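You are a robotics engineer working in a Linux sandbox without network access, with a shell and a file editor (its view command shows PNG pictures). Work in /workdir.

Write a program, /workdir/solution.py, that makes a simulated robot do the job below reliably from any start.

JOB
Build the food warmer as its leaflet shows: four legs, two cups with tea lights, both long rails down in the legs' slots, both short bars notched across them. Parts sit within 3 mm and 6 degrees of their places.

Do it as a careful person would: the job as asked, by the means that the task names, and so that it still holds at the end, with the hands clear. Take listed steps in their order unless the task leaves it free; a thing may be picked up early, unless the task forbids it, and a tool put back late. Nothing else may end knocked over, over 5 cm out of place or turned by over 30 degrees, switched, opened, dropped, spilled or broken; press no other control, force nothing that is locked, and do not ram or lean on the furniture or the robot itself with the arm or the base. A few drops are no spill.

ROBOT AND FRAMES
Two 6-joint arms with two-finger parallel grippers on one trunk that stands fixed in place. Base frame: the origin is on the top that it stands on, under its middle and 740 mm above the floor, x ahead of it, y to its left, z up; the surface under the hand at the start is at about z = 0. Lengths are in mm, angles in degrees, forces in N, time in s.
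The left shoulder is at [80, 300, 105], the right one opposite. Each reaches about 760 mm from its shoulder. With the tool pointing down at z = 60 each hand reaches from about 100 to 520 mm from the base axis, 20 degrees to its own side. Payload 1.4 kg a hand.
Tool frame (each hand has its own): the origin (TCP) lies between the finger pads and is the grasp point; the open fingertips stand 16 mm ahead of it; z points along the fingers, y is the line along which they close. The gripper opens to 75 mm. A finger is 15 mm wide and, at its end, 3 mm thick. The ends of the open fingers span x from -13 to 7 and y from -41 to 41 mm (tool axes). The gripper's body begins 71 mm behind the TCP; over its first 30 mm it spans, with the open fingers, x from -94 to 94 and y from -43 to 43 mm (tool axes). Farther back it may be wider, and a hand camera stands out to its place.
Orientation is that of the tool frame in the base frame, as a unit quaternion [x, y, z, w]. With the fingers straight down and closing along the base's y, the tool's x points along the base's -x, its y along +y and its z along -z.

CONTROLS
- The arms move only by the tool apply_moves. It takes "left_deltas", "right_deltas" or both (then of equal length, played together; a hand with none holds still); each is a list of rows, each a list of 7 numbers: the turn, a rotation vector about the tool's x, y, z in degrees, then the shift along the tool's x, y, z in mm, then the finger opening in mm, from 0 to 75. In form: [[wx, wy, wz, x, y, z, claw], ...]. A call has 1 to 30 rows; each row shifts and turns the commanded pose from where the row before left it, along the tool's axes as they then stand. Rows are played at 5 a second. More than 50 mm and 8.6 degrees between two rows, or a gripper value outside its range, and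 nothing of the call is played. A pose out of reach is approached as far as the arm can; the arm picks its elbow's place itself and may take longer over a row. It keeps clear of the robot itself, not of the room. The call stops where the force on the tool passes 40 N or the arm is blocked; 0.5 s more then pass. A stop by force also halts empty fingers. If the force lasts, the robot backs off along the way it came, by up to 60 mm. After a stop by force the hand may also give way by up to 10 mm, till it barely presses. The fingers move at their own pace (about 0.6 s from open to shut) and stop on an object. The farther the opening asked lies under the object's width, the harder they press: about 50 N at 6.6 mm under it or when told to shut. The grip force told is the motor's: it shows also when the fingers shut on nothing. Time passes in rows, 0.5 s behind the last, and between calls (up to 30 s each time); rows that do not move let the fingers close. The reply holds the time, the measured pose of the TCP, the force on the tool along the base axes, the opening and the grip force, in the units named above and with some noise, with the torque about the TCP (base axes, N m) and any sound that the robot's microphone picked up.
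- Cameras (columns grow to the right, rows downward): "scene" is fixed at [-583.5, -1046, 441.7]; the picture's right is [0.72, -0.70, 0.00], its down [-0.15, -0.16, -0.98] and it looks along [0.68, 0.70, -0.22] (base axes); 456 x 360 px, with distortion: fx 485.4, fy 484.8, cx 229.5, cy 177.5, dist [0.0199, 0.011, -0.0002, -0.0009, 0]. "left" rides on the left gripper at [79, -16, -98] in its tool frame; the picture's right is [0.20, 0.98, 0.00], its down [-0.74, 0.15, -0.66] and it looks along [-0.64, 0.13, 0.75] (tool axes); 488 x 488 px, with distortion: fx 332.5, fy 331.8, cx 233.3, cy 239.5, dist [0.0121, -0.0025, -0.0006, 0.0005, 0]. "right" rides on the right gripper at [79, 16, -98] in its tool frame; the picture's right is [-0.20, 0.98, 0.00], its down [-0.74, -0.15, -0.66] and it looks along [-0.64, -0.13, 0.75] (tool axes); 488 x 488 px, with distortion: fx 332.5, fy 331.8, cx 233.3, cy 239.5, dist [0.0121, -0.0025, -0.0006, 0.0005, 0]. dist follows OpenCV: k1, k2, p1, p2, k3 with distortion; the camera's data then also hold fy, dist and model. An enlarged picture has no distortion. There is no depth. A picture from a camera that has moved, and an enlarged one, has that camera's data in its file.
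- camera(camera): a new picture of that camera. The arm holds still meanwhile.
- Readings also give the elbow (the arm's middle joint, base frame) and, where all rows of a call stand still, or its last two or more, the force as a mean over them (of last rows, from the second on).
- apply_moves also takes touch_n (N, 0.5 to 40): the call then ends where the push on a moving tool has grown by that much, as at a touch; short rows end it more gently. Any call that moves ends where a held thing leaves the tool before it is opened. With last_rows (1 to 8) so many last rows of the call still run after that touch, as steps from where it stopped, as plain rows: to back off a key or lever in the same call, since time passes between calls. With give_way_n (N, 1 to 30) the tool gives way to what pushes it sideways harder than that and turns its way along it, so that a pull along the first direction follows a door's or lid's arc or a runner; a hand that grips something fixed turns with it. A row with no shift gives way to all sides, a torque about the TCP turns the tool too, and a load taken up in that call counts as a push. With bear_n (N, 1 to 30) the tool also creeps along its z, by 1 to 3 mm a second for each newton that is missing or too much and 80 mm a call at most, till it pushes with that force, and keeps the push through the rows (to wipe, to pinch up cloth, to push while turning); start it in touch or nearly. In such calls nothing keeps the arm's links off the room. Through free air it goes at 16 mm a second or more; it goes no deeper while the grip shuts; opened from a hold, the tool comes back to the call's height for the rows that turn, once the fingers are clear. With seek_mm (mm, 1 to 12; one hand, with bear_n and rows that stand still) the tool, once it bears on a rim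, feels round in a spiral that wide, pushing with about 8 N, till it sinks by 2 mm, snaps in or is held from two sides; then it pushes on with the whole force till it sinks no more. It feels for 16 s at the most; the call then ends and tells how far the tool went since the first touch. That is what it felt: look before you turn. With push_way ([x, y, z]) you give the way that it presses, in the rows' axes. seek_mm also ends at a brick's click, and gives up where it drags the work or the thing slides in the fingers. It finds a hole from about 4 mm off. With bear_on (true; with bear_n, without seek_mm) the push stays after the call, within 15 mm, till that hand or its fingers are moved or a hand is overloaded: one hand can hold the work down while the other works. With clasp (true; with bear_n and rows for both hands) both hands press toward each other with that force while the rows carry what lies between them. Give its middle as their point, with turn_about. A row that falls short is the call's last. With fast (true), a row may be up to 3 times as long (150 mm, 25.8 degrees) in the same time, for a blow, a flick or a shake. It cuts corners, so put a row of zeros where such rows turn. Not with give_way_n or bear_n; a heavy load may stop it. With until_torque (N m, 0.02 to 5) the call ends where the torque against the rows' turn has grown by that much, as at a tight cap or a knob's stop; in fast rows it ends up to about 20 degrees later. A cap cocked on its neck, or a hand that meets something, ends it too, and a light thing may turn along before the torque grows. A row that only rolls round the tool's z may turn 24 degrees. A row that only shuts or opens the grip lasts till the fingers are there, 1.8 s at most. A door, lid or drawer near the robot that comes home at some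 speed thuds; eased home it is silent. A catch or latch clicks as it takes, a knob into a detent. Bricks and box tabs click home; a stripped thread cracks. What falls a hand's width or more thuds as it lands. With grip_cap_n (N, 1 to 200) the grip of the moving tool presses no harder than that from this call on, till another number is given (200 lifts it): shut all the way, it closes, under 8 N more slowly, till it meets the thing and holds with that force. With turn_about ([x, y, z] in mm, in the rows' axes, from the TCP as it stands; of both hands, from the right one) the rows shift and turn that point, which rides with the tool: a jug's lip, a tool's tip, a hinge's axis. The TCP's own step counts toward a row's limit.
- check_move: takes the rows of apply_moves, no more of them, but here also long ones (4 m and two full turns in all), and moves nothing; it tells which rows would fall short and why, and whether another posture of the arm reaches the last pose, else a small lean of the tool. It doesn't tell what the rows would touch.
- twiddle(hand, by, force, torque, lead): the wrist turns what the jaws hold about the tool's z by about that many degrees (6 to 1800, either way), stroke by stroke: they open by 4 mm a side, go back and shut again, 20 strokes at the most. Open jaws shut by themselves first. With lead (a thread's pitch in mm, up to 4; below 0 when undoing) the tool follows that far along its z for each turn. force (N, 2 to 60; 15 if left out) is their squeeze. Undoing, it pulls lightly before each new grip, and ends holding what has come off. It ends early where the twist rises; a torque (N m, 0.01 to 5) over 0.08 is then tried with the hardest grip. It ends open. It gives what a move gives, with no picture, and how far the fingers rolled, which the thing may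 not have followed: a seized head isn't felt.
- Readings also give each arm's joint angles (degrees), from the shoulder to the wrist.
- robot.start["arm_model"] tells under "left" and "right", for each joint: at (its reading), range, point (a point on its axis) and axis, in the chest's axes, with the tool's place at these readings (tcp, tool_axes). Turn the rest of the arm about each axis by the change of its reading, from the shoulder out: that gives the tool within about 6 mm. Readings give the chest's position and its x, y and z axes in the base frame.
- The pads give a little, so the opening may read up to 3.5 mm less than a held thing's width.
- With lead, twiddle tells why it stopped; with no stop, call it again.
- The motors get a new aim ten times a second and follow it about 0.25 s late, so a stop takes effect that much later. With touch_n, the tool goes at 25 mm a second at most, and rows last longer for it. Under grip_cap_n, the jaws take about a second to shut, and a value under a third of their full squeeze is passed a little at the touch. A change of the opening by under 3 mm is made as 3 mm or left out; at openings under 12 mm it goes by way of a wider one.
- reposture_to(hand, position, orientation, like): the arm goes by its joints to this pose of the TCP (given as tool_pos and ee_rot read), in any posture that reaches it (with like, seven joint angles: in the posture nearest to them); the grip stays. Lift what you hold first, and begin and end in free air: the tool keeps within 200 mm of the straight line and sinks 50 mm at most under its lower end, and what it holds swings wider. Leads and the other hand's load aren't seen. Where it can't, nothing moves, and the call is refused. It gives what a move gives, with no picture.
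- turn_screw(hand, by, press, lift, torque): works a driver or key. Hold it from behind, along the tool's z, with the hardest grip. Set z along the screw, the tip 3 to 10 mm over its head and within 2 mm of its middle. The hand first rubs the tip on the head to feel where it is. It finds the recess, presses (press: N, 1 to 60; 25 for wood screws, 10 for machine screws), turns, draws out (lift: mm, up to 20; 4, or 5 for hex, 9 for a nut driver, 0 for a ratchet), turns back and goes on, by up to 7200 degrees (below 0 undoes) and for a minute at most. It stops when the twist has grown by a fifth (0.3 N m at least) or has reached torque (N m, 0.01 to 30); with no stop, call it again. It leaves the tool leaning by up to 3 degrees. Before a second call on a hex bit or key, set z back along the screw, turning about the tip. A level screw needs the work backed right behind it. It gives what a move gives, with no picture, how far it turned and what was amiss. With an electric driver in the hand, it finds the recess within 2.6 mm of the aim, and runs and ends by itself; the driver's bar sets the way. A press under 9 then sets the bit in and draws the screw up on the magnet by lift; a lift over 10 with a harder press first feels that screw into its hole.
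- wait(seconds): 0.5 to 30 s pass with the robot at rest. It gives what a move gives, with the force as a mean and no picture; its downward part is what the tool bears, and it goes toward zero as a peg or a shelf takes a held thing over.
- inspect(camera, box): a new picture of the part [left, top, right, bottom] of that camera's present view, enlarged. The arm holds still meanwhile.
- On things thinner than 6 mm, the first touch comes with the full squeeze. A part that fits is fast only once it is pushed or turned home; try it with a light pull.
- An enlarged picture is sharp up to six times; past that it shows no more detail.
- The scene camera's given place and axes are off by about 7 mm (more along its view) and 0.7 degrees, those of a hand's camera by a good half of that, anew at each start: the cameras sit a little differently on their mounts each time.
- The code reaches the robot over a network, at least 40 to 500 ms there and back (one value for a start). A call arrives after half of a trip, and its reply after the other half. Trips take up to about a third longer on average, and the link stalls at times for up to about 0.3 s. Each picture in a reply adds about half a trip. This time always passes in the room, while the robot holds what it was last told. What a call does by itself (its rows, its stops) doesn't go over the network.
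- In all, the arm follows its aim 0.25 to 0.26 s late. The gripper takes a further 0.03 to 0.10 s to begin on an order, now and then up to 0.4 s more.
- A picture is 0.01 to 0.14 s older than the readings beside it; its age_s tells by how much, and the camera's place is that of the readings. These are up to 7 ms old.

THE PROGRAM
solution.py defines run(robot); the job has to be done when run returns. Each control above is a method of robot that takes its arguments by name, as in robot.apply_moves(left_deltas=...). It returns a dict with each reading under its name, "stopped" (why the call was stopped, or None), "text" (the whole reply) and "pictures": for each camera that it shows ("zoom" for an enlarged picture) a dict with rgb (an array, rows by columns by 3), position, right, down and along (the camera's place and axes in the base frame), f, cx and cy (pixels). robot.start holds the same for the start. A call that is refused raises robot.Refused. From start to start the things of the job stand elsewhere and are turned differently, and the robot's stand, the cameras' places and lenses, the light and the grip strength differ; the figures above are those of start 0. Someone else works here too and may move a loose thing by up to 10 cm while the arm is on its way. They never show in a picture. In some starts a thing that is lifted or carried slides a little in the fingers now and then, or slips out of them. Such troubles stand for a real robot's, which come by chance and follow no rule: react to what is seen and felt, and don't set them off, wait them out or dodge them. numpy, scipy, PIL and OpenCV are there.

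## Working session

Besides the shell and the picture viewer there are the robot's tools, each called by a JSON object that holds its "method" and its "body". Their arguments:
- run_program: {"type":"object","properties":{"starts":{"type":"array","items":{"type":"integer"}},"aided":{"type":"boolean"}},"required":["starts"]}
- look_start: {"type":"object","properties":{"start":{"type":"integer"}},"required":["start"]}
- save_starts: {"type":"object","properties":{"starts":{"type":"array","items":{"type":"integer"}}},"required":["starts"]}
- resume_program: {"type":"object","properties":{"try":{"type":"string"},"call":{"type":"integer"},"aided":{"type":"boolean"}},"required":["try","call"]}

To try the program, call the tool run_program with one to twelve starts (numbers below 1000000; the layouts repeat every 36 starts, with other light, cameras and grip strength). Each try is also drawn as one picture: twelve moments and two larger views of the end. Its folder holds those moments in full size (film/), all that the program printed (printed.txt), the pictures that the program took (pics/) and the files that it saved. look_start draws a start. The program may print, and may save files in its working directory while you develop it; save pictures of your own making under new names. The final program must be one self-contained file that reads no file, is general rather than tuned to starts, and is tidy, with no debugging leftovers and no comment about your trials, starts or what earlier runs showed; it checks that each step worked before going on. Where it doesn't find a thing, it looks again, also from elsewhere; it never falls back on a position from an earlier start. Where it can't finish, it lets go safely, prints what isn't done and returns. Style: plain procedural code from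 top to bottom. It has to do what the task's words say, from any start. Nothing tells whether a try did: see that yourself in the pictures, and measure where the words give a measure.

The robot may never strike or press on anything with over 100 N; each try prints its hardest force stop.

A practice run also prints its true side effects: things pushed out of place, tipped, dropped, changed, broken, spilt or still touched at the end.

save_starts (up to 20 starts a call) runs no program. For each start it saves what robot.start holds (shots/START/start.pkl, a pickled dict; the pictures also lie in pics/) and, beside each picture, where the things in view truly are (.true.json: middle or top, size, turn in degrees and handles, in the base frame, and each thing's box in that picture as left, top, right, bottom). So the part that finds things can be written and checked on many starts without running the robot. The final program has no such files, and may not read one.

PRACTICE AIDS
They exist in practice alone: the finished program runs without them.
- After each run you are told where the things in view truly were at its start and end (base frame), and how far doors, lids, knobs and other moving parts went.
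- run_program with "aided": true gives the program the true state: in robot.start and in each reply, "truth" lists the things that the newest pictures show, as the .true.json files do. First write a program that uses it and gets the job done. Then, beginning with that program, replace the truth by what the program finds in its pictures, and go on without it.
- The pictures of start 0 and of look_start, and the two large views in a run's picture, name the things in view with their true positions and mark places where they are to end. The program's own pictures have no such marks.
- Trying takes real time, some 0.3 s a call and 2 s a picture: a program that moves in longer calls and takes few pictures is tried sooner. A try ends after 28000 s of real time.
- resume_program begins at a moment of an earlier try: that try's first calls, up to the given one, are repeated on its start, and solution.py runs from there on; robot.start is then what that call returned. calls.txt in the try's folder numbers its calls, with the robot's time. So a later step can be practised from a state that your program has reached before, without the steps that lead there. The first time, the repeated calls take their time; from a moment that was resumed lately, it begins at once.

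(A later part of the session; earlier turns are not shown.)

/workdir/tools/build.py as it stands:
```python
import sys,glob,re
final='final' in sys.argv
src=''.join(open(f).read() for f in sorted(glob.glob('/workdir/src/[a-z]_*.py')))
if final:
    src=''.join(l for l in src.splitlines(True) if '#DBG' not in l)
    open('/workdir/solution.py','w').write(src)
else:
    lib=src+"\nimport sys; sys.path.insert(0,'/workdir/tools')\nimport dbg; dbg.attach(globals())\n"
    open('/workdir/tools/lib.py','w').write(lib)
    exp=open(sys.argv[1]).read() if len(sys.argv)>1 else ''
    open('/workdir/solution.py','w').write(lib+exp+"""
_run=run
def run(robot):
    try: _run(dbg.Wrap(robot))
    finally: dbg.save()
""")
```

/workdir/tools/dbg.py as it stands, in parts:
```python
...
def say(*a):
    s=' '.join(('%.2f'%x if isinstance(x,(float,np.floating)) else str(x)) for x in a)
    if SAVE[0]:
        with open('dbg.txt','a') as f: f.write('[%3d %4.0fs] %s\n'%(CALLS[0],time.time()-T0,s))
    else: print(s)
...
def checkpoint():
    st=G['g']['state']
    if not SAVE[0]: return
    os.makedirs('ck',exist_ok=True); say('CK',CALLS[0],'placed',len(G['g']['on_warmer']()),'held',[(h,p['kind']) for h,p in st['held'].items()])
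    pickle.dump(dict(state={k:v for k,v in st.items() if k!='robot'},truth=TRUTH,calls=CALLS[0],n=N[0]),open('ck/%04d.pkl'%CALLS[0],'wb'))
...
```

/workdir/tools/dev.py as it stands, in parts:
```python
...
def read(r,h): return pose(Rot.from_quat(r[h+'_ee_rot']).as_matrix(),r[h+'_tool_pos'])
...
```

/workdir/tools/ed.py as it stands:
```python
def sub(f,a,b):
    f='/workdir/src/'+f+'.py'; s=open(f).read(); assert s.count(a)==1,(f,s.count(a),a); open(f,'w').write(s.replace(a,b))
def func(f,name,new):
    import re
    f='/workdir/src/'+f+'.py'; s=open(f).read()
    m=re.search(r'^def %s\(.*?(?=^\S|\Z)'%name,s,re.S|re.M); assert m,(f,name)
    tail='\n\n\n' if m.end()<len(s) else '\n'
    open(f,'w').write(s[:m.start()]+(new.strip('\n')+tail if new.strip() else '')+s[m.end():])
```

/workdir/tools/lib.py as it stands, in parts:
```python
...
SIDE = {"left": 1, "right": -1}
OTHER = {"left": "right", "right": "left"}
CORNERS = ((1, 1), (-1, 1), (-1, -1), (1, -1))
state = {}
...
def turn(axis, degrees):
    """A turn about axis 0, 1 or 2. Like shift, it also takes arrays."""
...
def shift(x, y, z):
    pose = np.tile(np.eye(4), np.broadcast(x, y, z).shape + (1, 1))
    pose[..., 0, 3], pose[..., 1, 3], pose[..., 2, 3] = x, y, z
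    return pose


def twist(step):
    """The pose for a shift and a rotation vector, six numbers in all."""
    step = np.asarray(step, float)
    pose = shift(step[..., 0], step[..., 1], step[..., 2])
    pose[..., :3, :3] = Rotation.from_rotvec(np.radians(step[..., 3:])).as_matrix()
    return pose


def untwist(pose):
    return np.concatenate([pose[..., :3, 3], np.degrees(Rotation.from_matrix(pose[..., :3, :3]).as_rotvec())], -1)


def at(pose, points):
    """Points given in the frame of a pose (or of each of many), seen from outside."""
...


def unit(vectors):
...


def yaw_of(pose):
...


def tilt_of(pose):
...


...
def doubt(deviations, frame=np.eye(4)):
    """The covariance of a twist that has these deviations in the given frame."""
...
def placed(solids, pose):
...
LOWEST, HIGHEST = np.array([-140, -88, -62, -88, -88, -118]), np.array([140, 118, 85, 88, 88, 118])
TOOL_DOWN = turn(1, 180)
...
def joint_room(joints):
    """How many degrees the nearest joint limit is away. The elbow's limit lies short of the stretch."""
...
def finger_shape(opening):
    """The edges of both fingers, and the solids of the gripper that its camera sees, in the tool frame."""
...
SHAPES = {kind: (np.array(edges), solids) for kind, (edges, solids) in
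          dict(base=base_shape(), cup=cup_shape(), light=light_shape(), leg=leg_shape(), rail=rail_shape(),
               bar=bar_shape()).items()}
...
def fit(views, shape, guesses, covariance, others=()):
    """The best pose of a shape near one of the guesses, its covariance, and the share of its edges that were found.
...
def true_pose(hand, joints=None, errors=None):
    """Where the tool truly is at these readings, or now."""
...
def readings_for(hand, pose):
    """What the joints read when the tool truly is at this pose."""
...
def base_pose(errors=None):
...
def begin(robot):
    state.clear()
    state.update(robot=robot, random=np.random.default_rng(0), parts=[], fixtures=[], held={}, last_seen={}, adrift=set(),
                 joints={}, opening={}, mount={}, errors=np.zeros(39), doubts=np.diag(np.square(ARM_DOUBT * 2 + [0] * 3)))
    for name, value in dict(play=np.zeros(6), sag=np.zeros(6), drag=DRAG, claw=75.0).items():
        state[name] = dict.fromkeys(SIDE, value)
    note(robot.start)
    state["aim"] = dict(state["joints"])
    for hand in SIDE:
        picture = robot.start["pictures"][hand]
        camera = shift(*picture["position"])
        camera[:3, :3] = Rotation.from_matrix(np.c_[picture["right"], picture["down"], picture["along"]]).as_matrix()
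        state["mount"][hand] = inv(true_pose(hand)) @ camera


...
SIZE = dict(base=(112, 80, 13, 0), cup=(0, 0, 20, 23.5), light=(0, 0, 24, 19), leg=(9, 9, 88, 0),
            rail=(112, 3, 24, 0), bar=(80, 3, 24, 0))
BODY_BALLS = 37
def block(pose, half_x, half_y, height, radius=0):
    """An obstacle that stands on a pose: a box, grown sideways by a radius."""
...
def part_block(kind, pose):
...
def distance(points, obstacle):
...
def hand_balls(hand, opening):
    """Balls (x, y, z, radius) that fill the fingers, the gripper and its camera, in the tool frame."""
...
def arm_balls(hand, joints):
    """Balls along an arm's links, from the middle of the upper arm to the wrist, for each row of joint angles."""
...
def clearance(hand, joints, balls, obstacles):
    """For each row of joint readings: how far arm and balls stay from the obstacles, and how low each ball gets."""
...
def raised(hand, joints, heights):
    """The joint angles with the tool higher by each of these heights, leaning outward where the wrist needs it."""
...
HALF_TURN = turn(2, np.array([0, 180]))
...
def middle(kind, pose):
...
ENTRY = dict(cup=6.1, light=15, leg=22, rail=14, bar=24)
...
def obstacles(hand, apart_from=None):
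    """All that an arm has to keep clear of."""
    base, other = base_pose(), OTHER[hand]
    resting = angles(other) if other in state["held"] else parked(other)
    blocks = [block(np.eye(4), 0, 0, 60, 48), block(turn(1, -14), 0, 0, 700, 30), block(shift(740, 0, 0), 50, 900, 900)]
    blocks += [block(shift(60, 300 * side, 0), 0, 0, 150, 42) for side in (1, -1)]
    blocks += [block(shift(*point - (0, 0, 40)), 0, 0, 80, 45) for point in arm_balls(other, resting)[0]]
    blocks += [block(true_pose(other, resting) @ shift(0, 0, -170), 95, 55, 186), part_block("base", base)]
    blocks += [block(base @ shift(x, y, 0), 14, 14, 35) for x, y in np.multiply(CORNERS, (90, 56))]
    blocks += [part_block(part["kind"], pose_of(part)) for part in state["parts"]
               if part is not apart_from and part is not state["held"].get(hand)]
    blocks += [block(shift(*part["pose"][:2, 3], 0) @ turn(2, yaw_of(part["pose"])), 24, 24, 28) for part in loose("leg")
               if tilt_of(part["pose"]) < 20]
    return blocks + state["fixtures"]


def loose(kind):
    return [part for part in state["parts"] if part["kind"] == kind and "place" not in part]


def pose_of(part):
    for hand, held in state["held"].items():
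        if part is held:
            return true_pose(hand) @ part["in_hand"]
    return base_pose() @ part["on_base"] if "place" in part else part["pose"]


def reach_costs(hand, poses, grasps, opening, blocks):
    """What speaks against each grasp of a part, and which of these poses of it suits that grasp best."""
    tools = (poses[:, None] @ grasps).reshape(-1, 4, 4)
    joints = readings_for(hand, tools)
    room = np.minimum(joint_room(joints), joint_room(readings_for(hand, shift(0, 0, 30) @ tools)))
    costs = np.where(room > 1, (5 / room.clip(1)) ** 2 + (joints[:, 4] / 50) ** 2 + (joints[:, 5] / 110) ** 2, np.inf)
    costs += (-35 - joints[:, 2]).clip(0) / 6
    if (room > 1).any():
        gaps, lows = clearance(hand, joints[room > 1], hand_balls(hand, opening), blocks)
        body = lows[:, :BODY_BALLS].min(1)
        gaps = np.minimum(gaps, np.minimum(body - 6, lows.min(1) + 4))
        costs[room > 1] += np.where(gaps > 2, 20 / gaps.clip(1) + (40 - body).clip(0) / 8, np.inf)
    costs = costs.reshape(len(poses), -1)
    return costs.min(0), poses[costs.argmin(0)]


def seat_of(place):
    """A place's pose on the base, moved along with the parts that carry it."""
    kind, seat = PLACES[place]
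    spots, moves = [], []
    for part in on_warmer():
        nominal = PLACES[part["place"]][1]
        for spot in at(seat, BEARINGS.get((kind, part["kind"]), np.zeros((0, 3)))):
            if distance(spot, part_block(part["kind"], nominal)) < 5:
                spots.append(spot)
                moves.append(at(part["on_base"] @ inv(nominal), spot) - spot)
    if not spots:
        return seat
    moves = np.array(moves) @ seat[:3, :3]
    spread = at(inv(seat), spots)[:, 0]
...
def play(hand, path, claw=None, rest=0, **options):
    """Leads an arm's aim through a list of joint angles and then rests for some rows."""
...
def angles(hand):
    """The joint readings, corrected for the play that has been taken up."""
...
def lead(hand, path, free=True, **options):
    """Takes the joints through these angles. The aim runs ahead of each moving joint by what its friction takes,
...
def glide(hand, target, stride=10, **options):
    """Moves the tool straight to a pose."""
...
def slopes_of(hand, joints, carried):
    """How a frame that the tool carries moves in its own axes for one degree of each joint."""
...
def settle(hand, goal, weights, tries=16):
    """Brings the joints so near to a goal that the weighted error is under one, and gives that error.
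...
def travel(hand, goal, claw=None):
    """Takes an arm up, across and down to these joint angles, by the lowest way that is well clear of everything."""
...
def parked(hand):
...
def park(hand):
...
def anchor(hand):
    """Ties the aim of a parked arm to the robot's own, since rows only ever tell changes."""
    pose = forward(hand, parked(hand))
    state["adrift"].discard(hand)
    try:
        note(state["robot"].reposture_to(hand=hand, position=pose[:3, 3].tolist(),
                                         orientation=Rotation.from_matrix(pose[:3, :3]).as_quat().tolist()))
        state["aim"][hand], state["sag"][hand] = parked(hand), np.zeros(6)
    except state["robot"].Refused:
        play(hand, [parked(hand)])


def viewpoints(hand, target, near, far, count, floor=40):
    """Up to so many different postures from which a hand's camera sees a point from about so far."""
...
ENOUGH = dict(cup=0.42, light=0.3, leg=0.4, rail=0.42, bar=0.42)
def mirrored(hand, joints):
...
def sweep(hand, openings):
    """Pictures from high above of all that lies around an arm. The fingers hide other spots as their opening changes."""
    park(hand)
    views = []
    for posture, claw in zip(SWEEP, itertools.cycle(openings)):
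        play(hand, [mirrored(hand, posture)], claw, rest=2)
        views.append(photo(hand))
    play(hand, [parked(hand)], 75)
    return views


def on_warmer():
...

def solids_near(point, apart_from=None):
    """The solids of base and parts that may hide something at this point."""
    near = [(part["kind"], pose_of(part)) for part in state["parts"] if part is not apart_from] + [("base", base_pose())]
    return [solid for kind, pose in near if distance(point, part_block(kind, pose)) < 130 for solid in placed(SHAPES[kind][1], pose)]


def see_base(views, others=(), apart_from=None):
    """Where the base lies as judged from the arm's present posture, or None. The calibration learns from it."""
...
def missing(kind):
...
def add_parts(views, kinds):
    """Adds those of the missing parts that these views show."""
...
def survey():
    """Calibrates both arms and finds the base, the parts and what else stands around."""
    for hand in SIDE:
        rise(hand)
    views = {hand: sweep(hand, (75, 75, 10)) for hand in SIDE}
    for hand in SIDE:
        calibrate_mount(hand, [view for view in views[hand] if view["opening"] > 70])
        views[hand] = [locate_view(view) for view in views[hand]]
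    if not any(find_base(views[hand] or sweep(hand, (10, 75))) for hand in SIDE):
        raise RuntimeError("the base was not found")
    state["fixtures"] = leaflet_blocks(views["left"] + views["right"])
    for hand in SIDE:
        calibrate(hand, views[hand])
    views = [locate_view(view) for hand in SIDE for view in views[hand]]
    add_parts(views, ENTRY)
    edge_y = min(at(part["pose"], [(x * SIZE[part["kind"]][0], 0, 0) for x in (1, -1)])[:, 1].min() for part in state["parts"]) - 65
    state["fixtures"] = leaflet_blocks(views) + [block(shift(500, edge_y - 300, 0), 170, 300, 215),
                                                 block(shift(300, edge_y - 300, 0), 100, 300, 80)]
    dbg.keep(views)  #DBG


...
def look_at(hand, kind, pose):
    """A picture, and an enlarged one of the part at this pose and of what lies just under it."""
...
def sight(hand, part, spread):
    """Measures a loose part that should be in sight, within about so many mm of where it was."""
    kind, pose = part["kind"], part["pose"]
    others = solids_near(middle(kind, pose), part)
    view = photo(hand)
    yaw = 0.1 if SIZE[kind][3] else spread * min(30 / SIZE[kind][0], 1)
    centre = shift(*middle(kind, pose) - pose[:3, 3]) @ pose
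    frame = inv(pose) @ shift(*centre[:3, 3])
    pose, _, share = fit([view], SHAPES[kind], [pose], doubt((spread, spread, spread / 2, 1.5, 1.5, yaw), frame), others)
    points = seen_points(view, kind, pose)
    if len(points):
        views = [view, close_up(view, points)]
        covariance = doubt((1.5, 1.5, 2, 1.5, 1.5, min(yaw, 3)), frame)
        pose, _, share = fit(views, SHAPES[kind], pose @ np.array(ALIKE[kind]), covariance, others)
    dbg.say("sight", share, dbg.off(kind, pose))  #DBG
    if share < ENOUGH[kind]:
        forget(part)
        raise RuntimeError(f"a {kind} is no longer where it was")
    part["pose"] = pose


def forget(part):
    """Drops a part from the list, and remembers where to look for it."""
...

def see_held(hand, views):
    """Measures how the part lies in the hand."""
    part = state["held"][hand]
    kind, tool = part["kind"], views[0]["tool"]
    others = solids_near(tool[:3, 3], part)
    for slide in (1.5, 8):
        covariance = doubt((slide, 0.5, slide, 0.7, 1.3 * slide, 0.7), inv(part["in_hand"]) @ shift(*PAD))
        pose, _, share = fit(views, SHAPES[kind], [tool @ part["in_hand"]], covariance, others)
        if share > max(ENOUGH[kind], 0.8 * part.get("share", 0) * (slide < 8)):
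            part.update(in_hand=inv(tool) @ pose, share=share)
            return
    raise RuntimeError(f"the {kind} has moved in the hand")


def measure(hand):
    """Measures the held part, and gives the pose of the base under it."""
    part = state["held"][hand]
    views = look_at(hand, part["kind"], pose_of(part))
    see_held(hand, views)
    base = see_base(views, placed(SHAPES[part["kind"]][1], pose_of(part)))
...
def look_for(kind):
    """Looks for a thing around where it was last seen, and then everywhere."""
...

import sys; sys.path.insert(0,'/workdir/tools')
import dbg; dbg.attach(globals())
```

```bash
cd /workdir && cat > src/g_plan.py <<'E'


# ---------------------------------------------------------------- planning

# The leaflet's order, with each part's place on the base.
PLACES = ([("cup", shift(x, 0, 13)) for x in (40, -40)] + [("light", shift(x, 0, 18)) for x in (40, -40)]
          + [("leg", shift(x, y, 13)) for x, y in np.multiply(CORNERS, (90, 56))]
          + [("rail", shift(0, y, 82.5)) for y in (56, -56)] + [("bar", shift(x, 0, 82.5) @ turn(2, 90)) for x in (42, -42)])
# How far above its place a part meets each rim that it has to pass, and at what height it is let go.
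GATES = dict(cup=(6.1,), light=(15,), leg=(22,), rail=(14, 4), bar=(24, 11.6))
LET_GO = dict(cup=0, light=3, leg=0, rail=0, bar=0)
# The points of a part at which another kind of part carries it.
BEARINGS = {("light", "cup"): [(0, 0, 0)], ("rail", "leg"): [(90, 0, 8), (-90, 0, 8)], ("bar", "rail"): [(56, 0, 12), (-56, 0, 12)]}
PAD, SPARE, SPOTS = np.array([-2, 0, 9]), 20, (-62, -24, -12, 0, 12, 24, 62)
SYMMETRY = {kind: turn(2, np.arange(0, 360, 15)) if SIZE[kind][3] else HALF_TURN for kind in GATES}


def grasp(frame, tilt):
    """The tool's pose with its pads at a frame, closing along the frame's y and tilted about it from straight down."""
    return frame @ turn(1, -tilt) @ TOOL_DOWN @ shift(*-PAD)


def tip_grasp(frame, tilt):
    """The same, but with the lowest corner of the fingertips level with the frame."""
    tool = grasp(np.eye(4), tilt)
    return frame @ shift(0, 0, -at(tool, [(7, 0, 16), (-13, 0, 16), (-35, 0, -12)])[:, 2].min()) @ tool


def upright_grasps(kind):
    """The ways to hold a part from above: the tool's pose in its frame, and what speaks against it."""
    found = []
    if kind in ("cup", "light"):
        for tilt in range(-21, 50, 7):
            found.append((tip_grasp(shift(0, 0, 8 if kind == "cup" else 14), tilt), abs(tilt - 12) / 30))
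    if kind == "leg":
        for z, yaw, tilt in itertools.product((56, 68), (0, 90), range(-20, 70, 8)):
            found.append((grasp(shift(0, 0, z) @ turn(2, yaw), tilt), abs(tilt - 14) / 30 + (z > 60)))
    if kind in ("rail", "bar"):
        for x, tilt in itertools.product(SPOTS, range(-35, 60, 7)):
            end_unseen = tilt < (SIZE[kind][0] + x - 50) / 2
            found.append((tip_grasp(shift(x, 0, 12), tilt), abs(tilt - 20) / 30 + abs(x + 18) / 30 + 2 * (abs(x) > 30) + 2 * end_unseen))
    return [np.array(column) for column in zip(*found)]


GRASPS = {kind: upright_grasps(kind) for kind in GATES}


def extent(kind, direction):
    """How thick a part is along a direction of its own frame."""
    half_x, half_y, height, radius = SIZE[kind]
    return np.abs(direction) @ (2 * half_x, 2 * half_y, height) + 2 * radius * norm(direction[:2])


def makeshift_grasps(kind, pose):
    """The ways to pick up a part that has fallen over."""
    up, is_round = pose[2, :3], SIZE[kind][3] > 0
    upturned = is_round and up[2] < -0.7
    along = np.eye(3)[0 if upturned or kind in ("rail", "bar") else 2]
    up = unit(up - along * (up @ along))
    if upturned or not is_round:
        up = np.sign(up) * np.eye(3)[np.abs(up).argmax()]
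    level = shift(0, 0, SIZE[kind][2] / 2)
    level[:3, :3] = np.c_[along, np.cross(up, along), up]
    depth = min(extent(kind, up) / 2 - 1, 8)
    spots = [0] if is_round else [x for x in SPOTS if abs(x) < extent(kind, along) / 2 - 9]
    found = [(tip_grasp(level @ spin @ shift(x, 0, -depth), tilt), abs(tilt - 7) / 30 + abs(x) / 25)
             for spin, x, tilt in itertools.product(SYMMETRY[kind] if upturned else HALF_TURN, spots, range(-49, 50, 7))]
    return [np.array(column) for column in zip(*found)]


def obstacles(hand, apart_from=None):
    """All that an arm has to keep clear of."""
    base, other = base_pose(), OTHER[hand]
    resting = angles(other) if state["held"].get(other) is apart_from is not None else parked(other)
    blocks = [block(np.eye(4), 0, 0, 60, 48), block(turn(1, -14), 0, 0, 700, 30), block(shift(740, 0, 0), 50, 900, 900)]
    blocks += [block(shift(60, 300 * side, 0), 0, 0, 150, 42) for side in (1, -1)]
    blocks += [block(shift(*point - (0, 0, 40)), 0, 0, 80, 45) for point in arm_balls(other, resting)[0]]
    blocks += [block(true_pose(other, resting) @ shift(0, 0, -170), 95, 55, 186), part_block("base", base)]
    blocks += [block(base @ shift(x, y, 0), 14, 14, 35) for x, y in np.multiply(CORNERS, (90, 56))]
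    blocks += [part_block(part["kind"], pose_of(part)) for part in state["parts"]
               if part is not apart_from and part is not state["held"].get(hand)]
    blocks += [block(shift(*part["pose"][:2, 3], 0) @ turn(2, yaw_of(part["pose"])), 24, 24, 28) for part in loose("leg")
               if tilt_of(part["pose"]) < 20]
    return blocks + state["fixtures"]
E
python - <<'E'
s=open('/workdir/src/g_plan.py').read()
s=s.replace('''    resting = angles(other) if state["held"].get(other) is apart_from is not None else parked(other)
''','''    resting = angles(other) if other in state["held"] else parked(other)
''').replace('''    blocks += [block(shift(*part["pose"][:2, 3], 0) @ turn(2, yaw_of(part["pose"])), 24, 24, 28) for part in loose("leg")
               if tilt_of(part["pose"]) < 20]
    return blocks + state["fixtures"]
''','''    return blocks + state["racks"] + state["fixtures"]
''')
s+='''

def loose(kind):
    return [part for part in state["parts"] if part["kind"] == kind and "place" not in part]


def pose_of(part):
    for hand, held in state["held"].items():
        if part is held:
            return true_pose(hand) @ part["in_hand"]
    return base_pose() @ part["on_base"] if "place" in part else part["pose"]


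def posture_costs(hand, tools, lift):
    """The joint angles for poses of the tool, and what speaks against them. They have to leave room for a lift."""
    joints = readings_for(hand, tools)
    room = np.minimum(joint_room(joints), joint_room(readings_for(hand, lift @ tools)))
    costs = np.where(room > 1, (5 / room.clip(1)) ** 2 + (joints[:, 4] / 50) ** 2 + (joints[:, 5] / 110) ** 2, np.inf)
    return joints, costs + (-35 - joints[:, 2]).clip(0) / 6


def reach_costs(hand, poses, grasps, opening, blocks):
    """What speaks against each grasp of a part, and which of these poses of it suits that grasp best."""
    joints, costs = posture_costs(hand, (poses[:, None] @ grasps).reshape(-1, 4, 4), shift(0, 0, 30))
    good = costs < np.inf
    if good.any():
        gaps, lows = clearance(hand, joints[good], hand_balls(hand, opening), blocks)
        body = lows[:, :BODY_BALLS].min(1)
        gaps = np.minimum(gaps, np.minimum(body - 6, lows.min(1) + 5))
        costs[good] += np.where(gaps > 2, 20 / gaps.clip(1) + (40 - body).clip(0) / 8, np.inf)
    costs = costs.reshape(len(poses), -1)
    return costs.min(0), poses[costs.argmin(0)]


def seat_of(place):
    """A place's pose on the base, moved along with the parts that carry it."""
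    kind, seat = PLACES[place]
    spots, moves = [], []
    for part in on_warmer():
        nominal = PLACES[part["place"]][1]
        for spot in at(seat, BEARINGS.get((kind, part["kind"]), np.zeros((0, 3)))):
            if distance(spot, part_block(part["kind"], nominal)) < 5:
                spots.append(spot)
                moves.append(at(part["on_base"] @ inv(nominal), spot) - spot)
    if not spots:
        return seat
    moves = np.array(moves) @ seat[:3, :3]
    spread = at(inv(seat), spots)[:, 0]
    return seat @ shift(*moves.mean(0)[:2], 0) @ turn(2, np.degrees(spread @ moves[:, 1] / (spread @ spread + 1)))


def place_costs(hand, part, place, grasps):
    kind = part["kind"]
    poses = shift(0, 0, 1.6 * LET_GO[kind]) @ base_pose() @ seat_of(place) @ SYMMETRY[kind]
    costs, poses = reach_costs(hand, poses, grasps, extent(kind, grasps[0, :3, 1]) + 10, obstacles(hand, part))
    return np.where(np.abs(grasps[:, 2, 1]) < 0.3, costs, np.inf), shift(0, 0, -1.6 * LET_GO[kind]) @ poses


def ball_gaps(first, first_sizes, second, second_sizes):
    """How near two sets of balls come to each other, for each of many positions."""
    return (norm(first[..., None, :] - second[..., None, :, :], axis=-1) - first_sizes[:, None] - second_sizes).min((-1, -2))


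def hand_over_plan(giver, part, in_hand, wishes):
    """The cost of passing a part to the other hand in the air, the giver's joint angles and the taker's grasp.
    The wishes tell what speaks against each upright grasp for the taker."""
    kind, taker, random = part["kind"], OTHER[giver], state["random"]
    grasps = (SYMMETRY[kind][:, None] @ GRASPS[kind][0]).reshape(-1, 4, 4)
    own, other = hand_balls(giver, extent(kind, in_hand[1, :3]) + 6), hand_balls(taker, extent(kind, grasps[0, :3, 1]) + SPARE)
    gaps = np.min([ball_gaps(at(in_hand @ shift(0, 0, up) @ grasps, other[:, :3]), other[:, 3], own[:, :3], own[:, 3])
                   for up in (0, 25)], 0)
    costs = np.where(gaps > 3, np.tile(wishes, len(SYMMETRY[kind])) + 30 / gaps.clip(1), np.inf)
    chosen = np.argsort(costs)[:40]
    poses = shift(*random.uniform((200, -90, 150), (430, 90, 320), (2000, 3)).T)
    poses[:, :3, :3] = Rotation.from_quat(random.normal(size=(2000, 4))).as_matrix()
    poses = poses[poses[:, 2, 2] > -0.2]
    giving, giver_costs = posture_costs(giver, poses @ inv(in_hand), np.eye(4))
    poses, giving, giver_costs = (values[giver_costs < 8] for values in (poses, giving, giver_costs))
    lifts = np.repeat(shift(*60 * poses[:, :3, 2].T), len(chosen), 0)
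    taking, totals = posture_costs(taker, (poses[:, None] @ grasps[chosen]).reshape(-1, 4, 4), lifts)
    totals += (giver_costs[:, None] + costs[chosen]).ravel()
    fixed = [part_block(other["kind"], pose_of(other)) for other in state["parts"] if other is not part] + state["fixtures"]
    for index in np.argsort(totals)[:min(60, (totals < np.inf).sum())]:
        arms = [(giver, giving[index // len(chosen)], own), (taker, taking[index], other)]
        links_apart = ball_gaps(*arm_balls(*arms[0][:2]), *arm_balls(*arms[1][:2]))
        clear = [clearance(hand, joints[None], balls, fixed) for hand, joints, balls in arms]
        if links_apart > 60 and all(gaps[0] > 30 and lows.min() > 70 for gaps, lows in clear):
            return totals[index], arms[0][1], grasps[chosen[index % len(chosen)]]
    return np.inf, None, None


def taker_wishes(hand, part, places):
    grasps, drawbacks = GRASPS[part["kind"]]
    return drawbacks + np.min([place_costs(hand, part, place, grasps)[0] for place in places], 0).clip(max=30)


def choose_job(places):
    """The part, hand, pose of the part and grasp that suit the most awkward of these places best, and that place.
    Where no hand can bring a part there by itself, the job is one that allows for a hand-over."""
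    kind = PLACES[places[0]][0]
    jobs, detours = {place: [] for place in places}, []
    in_the_way = [part for part in loose(kind) if distance(middle(kind, part["pose"]), block(base_pose(), 112, 80, 150)) < 5]
    for part, hand in itertools.product(in_the_way or loose(kind), SIDE):
        upright = tilt_of(part["pose"]) < 40
        grasps, drawbacks = GRASPS[kind] if upright else makeshift_grasps(kind, part["pose"])
        costs, poses = reach_costs(hand, part["pose"] @ (SYMMETRY[kind] if upright else np.eye(4)[None]), grasps,
                                   extent(kind, grasps[0, :3, 1]) + SPARE, obstacles(hand, part))
        costs += drawbacks + part.get("failures", 0) * state["random"].uniform(1, 3, len(costs))
        detours += [(costs[i], part, hand, poses[i], grasps[i], places[0]) for i in np.argsort(costs)[:40] if costs[i] < np.inf]
        for place in places:
            total = costs + place_costs(hand, part, place, grasps)[0]
            best = total.argmin()
            if total[best] < 30:
                jobs[place].append((total[best], part, hand, poses[best], grasps[best], place))
    best = [min(found, key=lambda job: job[0]) for found in jobs.values() if found]
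    dbg.say("jobs", kind, [(job[2], job[5], round(job[0], 1)) for job in best])  #DBG
    if best:
        return max(best, key=lambda job: job[0])[1:]
    for cost, part, hand, pose, tool, place in sorted(detours, key=lambda job: job[0]):
        cost += hand_over_plan(hand, part, inv(tool), taker_wishes(OTHER[hand], part, places))[0]
        best += [(cost, part, hand, pose, tool, place)] * int(cost < np.inf)
        if len(best) == 12:
            break
    dbg.say("detours", [(job[2], round(job[0], 1)) for job in best])  #DBG
    if not best:
        raise RuntimeError(f"no {kind} is within reach")
    return min(best, key=lambda job: job[0])[1:]
'''
open('/workdir/src/g_plan.py','w').write(s)
E
cat > src/j_work.py <<'E'


# ---------------------------------------------------------------- taking and putting

# How well a part has to be lined up over a rim, and how far it can be off once it sits: along and about x, y and z.
LEEWAY = dict(cup=(0.6, 0.6, 2, 2, 2, 20), light=(0.8, 0.8, 2, 2.5, 2.5, 20), leg=(0.6, 0.6, 2, 1.5, 1.5, 1.7),
              rail=(1.4, 0.7, 2, 2, 0.8, 0.4), bar=(1, 1, 2, 2, 1.2, 0.8))
PLAY = dict(cup=(0.6, 0.6, 0.3, 0.3, 0.3, 0.1), light=(1.2, 1.2, 0.3, 0.3, 0.3, 0.1), leg=(0.4, 0.4, 0.15, 0.2, 0.2, 1),
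            rail=(0.8, 0.5, 0.2, 2, 0.1, 0.3), bar=(0.8, 0.8, 0.2, 2, 0.15, 0.5))
GRIP = dict(cup=25, light=15, leg=200, rail=200, bar=200)
HOVER, UP = 4.5, np.array([0, 0, 1.0])
RUBS = ((0, 0), (2.5, 0), (-2.5, 0), (0, 2.5), (0, -2.5))


def line_up(hand, tool, leeway, tries=16):
    """Settles the tool at a pose, judged by the error at its pads."""
    goal = readings_for(hand, tool)
    settle(hand, goal, slopes_of(hand, goal, shift(*PAD)) / np.array(leeway)[:, None], tries)


def take(hand, part, grasp):
    """Picks a part up, or takes it from the other hand. If it lies otherwise than was planned for, it is left for a new plan."""
    kind, planned, offered = part["kind"], part["pose"], OTHER[hand] in state["held"]
    tool, width, way = planned @ grasp, extent(kind, grasp[:3, 1]), planned[:3, 2] if offered else UP
    over = middle(kind, planned) @ way + min(extent(kind, way @ planned[:3, :3]), SIZE[kind][2] + 25) / 2 + 10
    over -= (at(tool, hand_balls(hand, width + SPARE)[BODY_BALLS:, :3]) @ way).min()
    stands = [shift(*way * (max(over + back * tool[:3, 2] @ way, 0) + up)) @ tool @ shift(0, 0, -back)
              for up in (0, 30) for back in (70, 45, 20)]
    joints = readings_for(hand, np.array(stands))
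    gaps = clearance(hand, joints, hand_balls(hand, 75), obstacles(hand, part))[0]
    travel(hand, joints[np.argmax(np.minimum(gaps, 12) + 3 * np.minimum(joint_room(joints), 0))].clip(LOWEST, HIGHEST), 75)
    sight(hand, part, 8)
    change = untwist(inv(planned) @ part["pose"])
    if norm(change[:3]) > 30 or norm(change[3:]) > 15:
        return
    glide(hand, shift(*over * way) @ part["pose"] @ grasp, claw=width + SPARE)
    sight(hand, part, 2)
    leeway = (2, 1.2, 1.5, 1.5, 3, 1.5)
    line_up(hand, shift(*over * way) @ part["pose"] @ grasp, np.multiply(leeway, 2))
    glide(hand, shift(*way) @ part["pose"] @ grasp, 6)
    line_up(hand, part["pose"] @ grasp, leeway, 8)
    relax(hand, claw=0, rest=6, grip_cap_n=GRIP[kind])
    dbg.say("gripped", kind, state["opening"][hand])  #DBG
    if not -4 < state["opening"][hand] - width < 2.5:
        withdraw(hand, width, way * 40)
        raise RuntimeError(f"the fingers missed a {kind}")
    giver, giver_width = OTHER[hand], part.get("width")
    state["held"] = {hand: part}
    part.update(in_hand=inv(grasp), grasp=grasp, width=width, bias=np.zeros(3), origin=part.get("origin", planned))
    if offered:
        withdraw(giver, giver_width, -60 * true_pose(giver)[:3, 2])
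        park(giver)
    else:
        glide(hand, shift(0, 0, 35) @ true_pose(hand), 4, free=False)


def holds(hand):
    return -4 < state["opening"][hand] - state["held"][hand]["width"] < 2.5


def relax(hand, **options):
    """Takes the push out of an arm without moving it."""
    play(hand, [state["joints"][hand] + state["sag"][hand]], **options)


def withdraw(hand, width, way):
    """Opens the fingers a little and draws them away."""
    relax(hand, rest=1)
    play(hand, [], claw=width + 12, rest=4)
    glide(hand, shift(*way) @ true_pose(hand), 6, free=False)


def let_go(hand):
    part = state["held"][hand]
    part["pose"] = pose_of(part)
    del state["held"][hand], part["origin"]
    withdraw(hand, part["width"], UP * (50 if part["kind"] == "leg" else 30))


def put_back(hand):
    """Lets go of a part where it was picked up."""
    part = state["held"][hand]
    tool = part["origin"] @ inv(part["in_hand"])
    travel(hand, readings_for(hand, shift(0, 0, 45) @ tool).clip(LOWEST, HIGHEST))
    glide(hand, tool, 4, free=False)
    let_go(hand)


def hand_over(giver, places):
    """Passes the held part to the other hand, which takes it the right way up."""
    part, taker = state["held"][giver], OTHER[giver]
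    park(taker)
    _, joints, grasp = hand_over_plan(giver, part, part["in_hand"], taker_wishes(taker, part, places))
    if joints is None:
        put_back(giver)
        raise RuntimeError(f"a {part['kind']} cannot be brought to its place as it was held")
    travel(giver, joints)
    see_held(giver, look_at(giver, part["kind"], pose_of(part)))
    part["pose"] = pose_of(part)
    take(taker, part, grasp)


def height_over(hand, seat):
    """How far the higher end of the held part is above its seat."""
    part = state["held"][hand]
    reach = 0.8 * SIZE[part["kind"]][0]
    return at(inv(seat) @ pose_of(part), [(reach, 0, 0), (-reach, 0, 0)])[:, 2].max()


def stroke_model(hand, seat, gate):
    """The joint angles from which the shoulder alone would swing the held part into a gate, and the weights of their errors."""
    part = state["held"][hand]
    goal = readings_for(hand, seat @ shift(0, 0, gate) @ inv(part["in_hand"]))
    slopes = slopes_of(hand, goal, part["in_hand"])
    shoulder = np.eye(6)[1] / slopes[2, 1]
    weights = slopes - np.outer((slopes @ shoulder) * (1, 1, 0, 1, 1, 1), slopes[2])
    return goal + HOVER * shoulder, weights / np.array(LEEWAY[part["kind"]])[:, None], shoulder


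def pass_gate(hand, base, seat, gate):
    """Lines the held part up over a rim and swings it in. Gives the base's pose as last measured."""
    goal, weights, shoulder = stroke_model(hand, base @ seat, gate)
    glide(hand, true_pose(hand, goal + 4 * shoulder * (height_over(hand, base @ seat) > gate + 20)), 6, free=False)
    for _ in range(4):
        settle(hand, goal, weights)
        base = measure(hand)
        goal, weights, shoulder = stroke_model(hand, base @ seat, gate)
        dbg.say("hover", weights @ (angles(hand) - goal))  #DBG
        if norm(weights @ (angles(hand) - goal)) < 1.6:
            break
    for push in (3, 6):
        if height_over(hand, base @ seat) > gate - 2:
            lead(hand, [angles(hand) - (height_over(hand, base @ seat) - gate + push) * shoulder], free=False)
            dbg.say("stroke", untwist(inv(base @ seat) @ pose_of(state["held"][hand])))  #DBG
    return base


def lower(hand, seat, low_enough):
    """Leads the held part down to its seat, and rubs it about where it comes to a stand too high."""
    part = state["held"][hand]
    height, end, stands = height_over(hand, seat), LET_GO[part["kind"]], 0
    while height > end + 1 and stands < (len(RUBS) if height > low_enough else 1):
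        glide(hand, seat @ shift(*RUBS[stands], max(height - 8, end - 3)) @ inv(part["in_hand"]), 3, free=False)
        height, last = height_over(hand, seat), height
        stands = 0 if height < last - 2 else stands + 1
        dbg.say("down", stands, untwist(inv(seat) @ pose_of(part)))  #DBG


def put(hand, place, seat):
    """Sets the held part into its place and checks that it sits."""
    part = state["held"][hand]
    kind, seat = part["kind"], inv(base_pose()) @ seat
    gate, low_enough = GATES[kind][0], min(GATES[kind][-1] - 2, 6)
    park(OTHER[hand])
    entry = readings_for(hand, base_pose() @ seat @ shift(0, 0, gate) @ inv(part["in_hand"])).clip(LOWEST, HIGHEST)
    travel(hand, raised(hand, entry, [70 if kind == "leg" else 40])[0])
    state["doubts"][36:, 36:] += np.diag([0.5, 0.5, 0.2]) ** 2
    base = measure(hand)
    for _ in range(4):
        if place_costs(hand, part, place, inv(part["in_hand"])[None])[0][0] == np.inf:
            return
        lower(hand, pass_gate(hand, base, seat, gate) @ seat, low_enough)
        base = measure(hand)
        height = height_over(hand, base @ seat)
        dbg.say("PASSED", kind, gate, "height", height, untwist(inv(base @ seat) @ pose_of(part)))  #DBG
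        if height < low_enough:
            let_go(hand)
            glide(hand, true_pose(hand) @ shift(0, 0, -25), claw=75, free=False)
            return check(hand, part, place)
        gate = min(GATES[kind], key=lambda gate: abs(gate - height))
        if abs(gate - height) < 4:
            # It stands on the rim, which tells how far it was misjudged along the line of sight.
            ray = true_pose(hand)[:3, :3] @ (part["in_hand"][:3, 3] - state["mount"][hand][:3, 3])
            correction = 0.7 * (gate - height) * ray / min(ray[2], -0.6 * norm(ray)) @ true_pose(hand)[:3, :3]
            part.update(bias=part["bias"] + correction, in_hand=shift(*correction) @ part["in_hand"])
        glide(hand, shift(0, 0, gate + HOVER - height) @ true_pose(hand), 3, free=False)
    raise RuntimeError(f"a {kind} does not go in")


def judge(views, part, place):
    """The pose on the base of a part that sits in this place. If it does not, gives None and measures it as loose."""
    kind, nominal = PLACES[place]
    base = see_base(views, placed(SHAPES[kind][1], base_pose() @ nominal))
    if base is None:
        return None
    seat, others = base @ seat_of(place), solids_near(at(base, nominal[:3, 3]), part)
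    pose, _, share = fit(views, SHAPES[kind], [seat], doubt(PLAY[kind]), others)
    guesses = [seat @ shift(0, 0, gate) for gate in GATES[kind]] + [part["pose"]]
    free, _, free_share = fit(views, SHAPES[kind], guesses, doubt((2, 2, 2, 3, 2, 0.1 if SIZE[kind][3] else 2)), others)
    off = untwist(inv(base @ nominal) @ pose)
    dbg.say("CHECK", kind, share, off, "free", free_share, untwist(inv(base @ nominal) @ free))  #DBG
    rise = abs(off[2]) + 0.8 * SIZE[kind][0] * abs(np.radians(off[4]))
    if share > max(0.5, free_share - 0.06) and norm(off[:2]) < 3 and rise < 2 and abs(off[3]) < 6:
        return nominal @ twist(off * (1, 1, 0, kind in ("rail", "bar"), 0, not SIZE[kind][3]))
    part.update(pose=free, share=free_share)


def check(hand, part, place):
    """Looks whether a part sits in its place, from the side too if it is flat or in doubt. Then it counts as part of the warmer."""
    kind, nominal = PLACES[place]
    part["share"] = 0
    on_base = judge(look_at(hand, kind, base_pose() @ nominal), part, place)
    if on_base is None or kind in ("rail", "bar"):
        target = base_pose() @ nominal
        for joints in viewpoints(hand, middle(kind, target), 170, 300, 2, floor=60, across=target[:3, 0]):
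            travel(hand, joints)
            before, on_base = on_base, judge(look_at(hand, kind, target), part, place)
            if (before is None) == (on_base is None):
                break
    if on_base is None:
        if part["share"] < 0.55:
            forget(part)
        raise RuntimeError(f"a {kind} does not sit in its place")
    part.update(place=place, on_base=on_base)
    state["troubles"] = 0


def open_places():
    """The places of the first kind of part that is not complete."""
    places = [place for place in range(len(PLACES)) if all(part["place"] != place for part in on_warmer())]
    return [place for place in places if PLACES[place][0] == PLACES[places[0]][0]]


def bring(hand, places):
    """Takes the held part to the place it was meant for, or to another, or passes it on."""
    part = state["held"][hand]
    for place in sorted(places, key=lambda place: place != part["meant_for"]):
        costs, seats = place_costs(hand, part, place, inv(part["in_hand"])[None])
        if costs[0] < np.inf:
            return put(hand, place, seats[0])
    hand_over(hand, places)


def next_step(places):
    kind = PLACES[places[0]][0]
    for hand in list(state["held"]):
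        if not holds(hand):
            forget(state["held"][hand])
    for hand in list(state["adrift"]):
        park(hand)
    if "base" in state["last_seen"]:
        return look_for("base")
    for hand in state["held"]:
        return put_back(hand) if state["troubles"] % 4 == 3 else bring(hand, places)
    if missing(kind):
        look_for(kind)
    for part, place in itertools.product(loose(kind), places):
        if norm(part["pose"][:3, 3] - at(base_pose(), PLACES[place][1][:3, 3])) < 8 and "share" not in part:
            return look_at_place(part, place)
    part, hand, part["pose"], grasp, part["meant_for"] = choose_job(places)
    part["failures"] = part.get("failures", 0) + 1
    park(OTHER[hand])
    take(hand, part, grasp)


def look_at_place(part, place):
    """Checks a part that turned up in its place."""
    part["share"], target = 0, middle(part["kind"], part["pose"])
    for hand in sorted(SIDE, key=lambda hand: -SIDE[hand] * target[1]):
        for joints in viewpoints(hand, target, 170, 350, 1, floor=60):
            park(OTHER[hand])
            travel(hand, joints)
            return check(hand, part, place)


def attempt(step, *arguments):
    """Runs a step. A trouble is told and counted."""
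    try:
        step(*arguments)
    except (RuntimeError, state["robot"].Refused) as trouble:
        state["troubles"] += 1
        print(trouble)
        dbg.say("TROUBLE", trouble)  #DBG


def work():
    for _ in range(150):
        if not open_places() or state["troubles"] > 11:
            break
        dbg.checkpoint()  #DBG
        attempt(next_step, open_places())
    for hand in SIDE:
        if hand in state["held"]:
            attempt(put_back, hand)
        if hand in state["held"]:
            attempt(let_go, hand)
        attempt(park, hand)
    left_over = [kind for place, (kind, _) in enumerate(PLACES) if all(part["place"] != place for part in on_warmer())]
    print("Not in place: " + ", ".join(left_over) if left_over else "The food warmer is built.")


def run(robot):
    begin(robot)
    survey()
    work()
E
python - <<'E'
import sys; sys.path.insert(0,'/workdir/tools')
from ed import *
sub('d_arm','parts=[], fixtures=[], held={}','parts=[], fixtures=[], racks=[], held={}')
sub('i_look','add_parts(views, ENTRY)','''add_parts(views, GATES)
    state["racks"] = [block(shift(*part["pose"][:2, 3], 0) @ turn(2, yaw_of(part["pose"])), 24, 24, 28) for part in loose("leg")
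                      if tilt_of(part["pose"]) < 20]''')
sub('i_look','play(hand, [mirrored(hand, posture)], claw, rest=2)','play(hand, [mirrored(hand, posture)], None if hand in state["held"] else claw, rest=3)')
sub('i_look','play(hand, [parked(hand)], 75)','play(hand, [parked(hand)])')
func('i_look','solids_near','''
def solids_near(point, apart_from=None):
    """The solids of base, parts and holding fingers that may hide something at this point."""
    near = [(part["kind"], pose_of(part)) for part in state["parts"] if part is not apart_from] + [("base", base_pose())]
    solids = [solid for kind, pose in near if distance(point, part_block(kind, pose)) < 130 for solid in placed(SHAPES[kind][1], pose)]
    return solids + [solid for hand in state["held"] for solid in placed(finger_shape(state["opening"][hand])[1], true_pose(hand))]
''')
sub('i_look','''    if share < ENOUGH[kind]:
        forget(part)
        raise''','''    if share < ENOUGH[kind]:
        if not state["held"]:
            forget(part)
        raise''')
func('i_look','see_held','''
def see_held(hand, views):
    """Measures how the part lies in the hand. It can only have slid and turned between the pads."""
    part = state["held"][hand]
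    kind, tool = part["kind"], views[0]["tool"]
    views = [dict(view, pose=views[0]["pose"], gripper=views[0]["gripper"]) for view in views]
    pads, gripped = tool @ shift(*PAD), shift(*-PAD) @ inv(part["grasp"])
    x, _, z, _, angle, _ = untwist(shift(*-PAD - part["bias"]) @ part["in_hand"] @ inv(gripped))
    slid, others = shift(x, 0, z) @ turn(1, angle) @ gripped, solids_near(tool[:3, 3], part)
    pose, _, share = fit(views, SHAPES[kind], [pads @ slid], doubt((1.5, 0.4, 1.5, 0.6, 2, 0.6), inv(slid)), others)
    if share < 0.64:
        down = -pads[2, :3] * (1, 0, 1)
        guesses = [pads @ shift(*way * down) @ turn(1, angle) @ slid for way in (0, 12, 24) for angle in (0, -18, 18)]
        pose, _, share = fit(views, SHAPES[kind], [pose] + guesses, doubt((5, 0.4, 5, 0.6, 8, 0.6), inv(slid)), others)
        dbg.say("SLID", kind, share, untwist(inv(pads) @ pose @ inv(gripped)))  #DBG
    if share < 0.5:
        raise RuntimeError(f"the {kind} has moved in the hand")
    part["in_hand"] = shift(*part["bias"]) @ inv(tool) @ pose
''')
E
python tools/build.py && python -m pyflakes tools/lib.py 2>/dev/null | head; cat tools/pl.py
```

```text
from sv import *
from tab import things
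LEAF={2:(583,-215),4:(583,-15),5:(583,-215),9:(583,-215),11:(583,-115),15:(583,-215),20:(583,-115),21:(583,-215),22:(533,35),24:(583,-215),26:(583,-215),30:(583,-115),31:(533,-165),32:(583,85),34:(583,-215)}
EXTRA={6:[(191,199)],32:[(501,375)]}
def setup(s):
    T=things(s); state.clear()
    class R: start=pickle.load(open('shots/%d/start.pkl'%s,'rb'))
    begin(R); state['joints']={h:parked(h) for h in SIDE}; state['aim']=dict(state['joints']); state['play']={h:np.zeros(6) for h in SIDE}
    B=[tpose(t) for t in T if kind_of(t)=='base'][0]; state['errors'][36:]=B[0,3],B[1,3],yaw_of(B)
    state['parts']=[dict(kind=kind_of(t),pose=tpose(t)) for t in T if kind_of(t) in ENTRY]+[dict(kind='cup',pose=shift(*p,0)) for p in EXTRA.get(s,[])]
    L=[t['centre'][:2] for t in T if kind_of(t)=='leaflet']; L=L[0] if L else LEAF[s]
    lo=min(at(p['pose'],[(SIZE[p['kind']][0]*a,0,0) for a in(1,-1)])[:,1].min() for p in state['parts'])-65
    state['fixtures']=[leaflet_block(shift(L[0]-96,L[1],0)),block(shift(500,lo-300,0),170,300,215),block(shift(300,lo-300,0),100,300,80)]
if __name__=='__main__':
  for s in (map(int,sys.argv[1:]) if len(sys.argv)>1 else range(36)):
    setup(s); out=[]; t0=time.time(); C=[]; dbg.say=lambda *a: C.append(a)
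    out.append('far%.0f'%max(norm(p['pose'][:2,3]-base_pose()[:2,3]) for p in state['parts']))
    out.append('vp%s'%[len(viewpoints(h,base_pose()[:3,3],240,480,6,150)) or -len(viewpoints(h,base_pose()[:3,3],480,700,6,150)) for h in SIDE])
    while open_places():
        pl=open_places(); k=PLACES[pl[0]][0]; job=choose_job(pl)
        if job is None:
            out.append(k+':NONE'); part=(loose(k) or [dict(kind=k)])[0]; place=pl[0]
            if 'pose' not in part: state['parts'].append(part)
        else:
            part,h,P,g,place=job; out.append('%s%s%.0f'%(k[:2],h[0].upper(),max(c[2] for c in C[-1][2])))
        part.update(place=place,on_base=PLACES[place][1])
    print(s,*out,'%.0fs'%(time.time()-t0))
```

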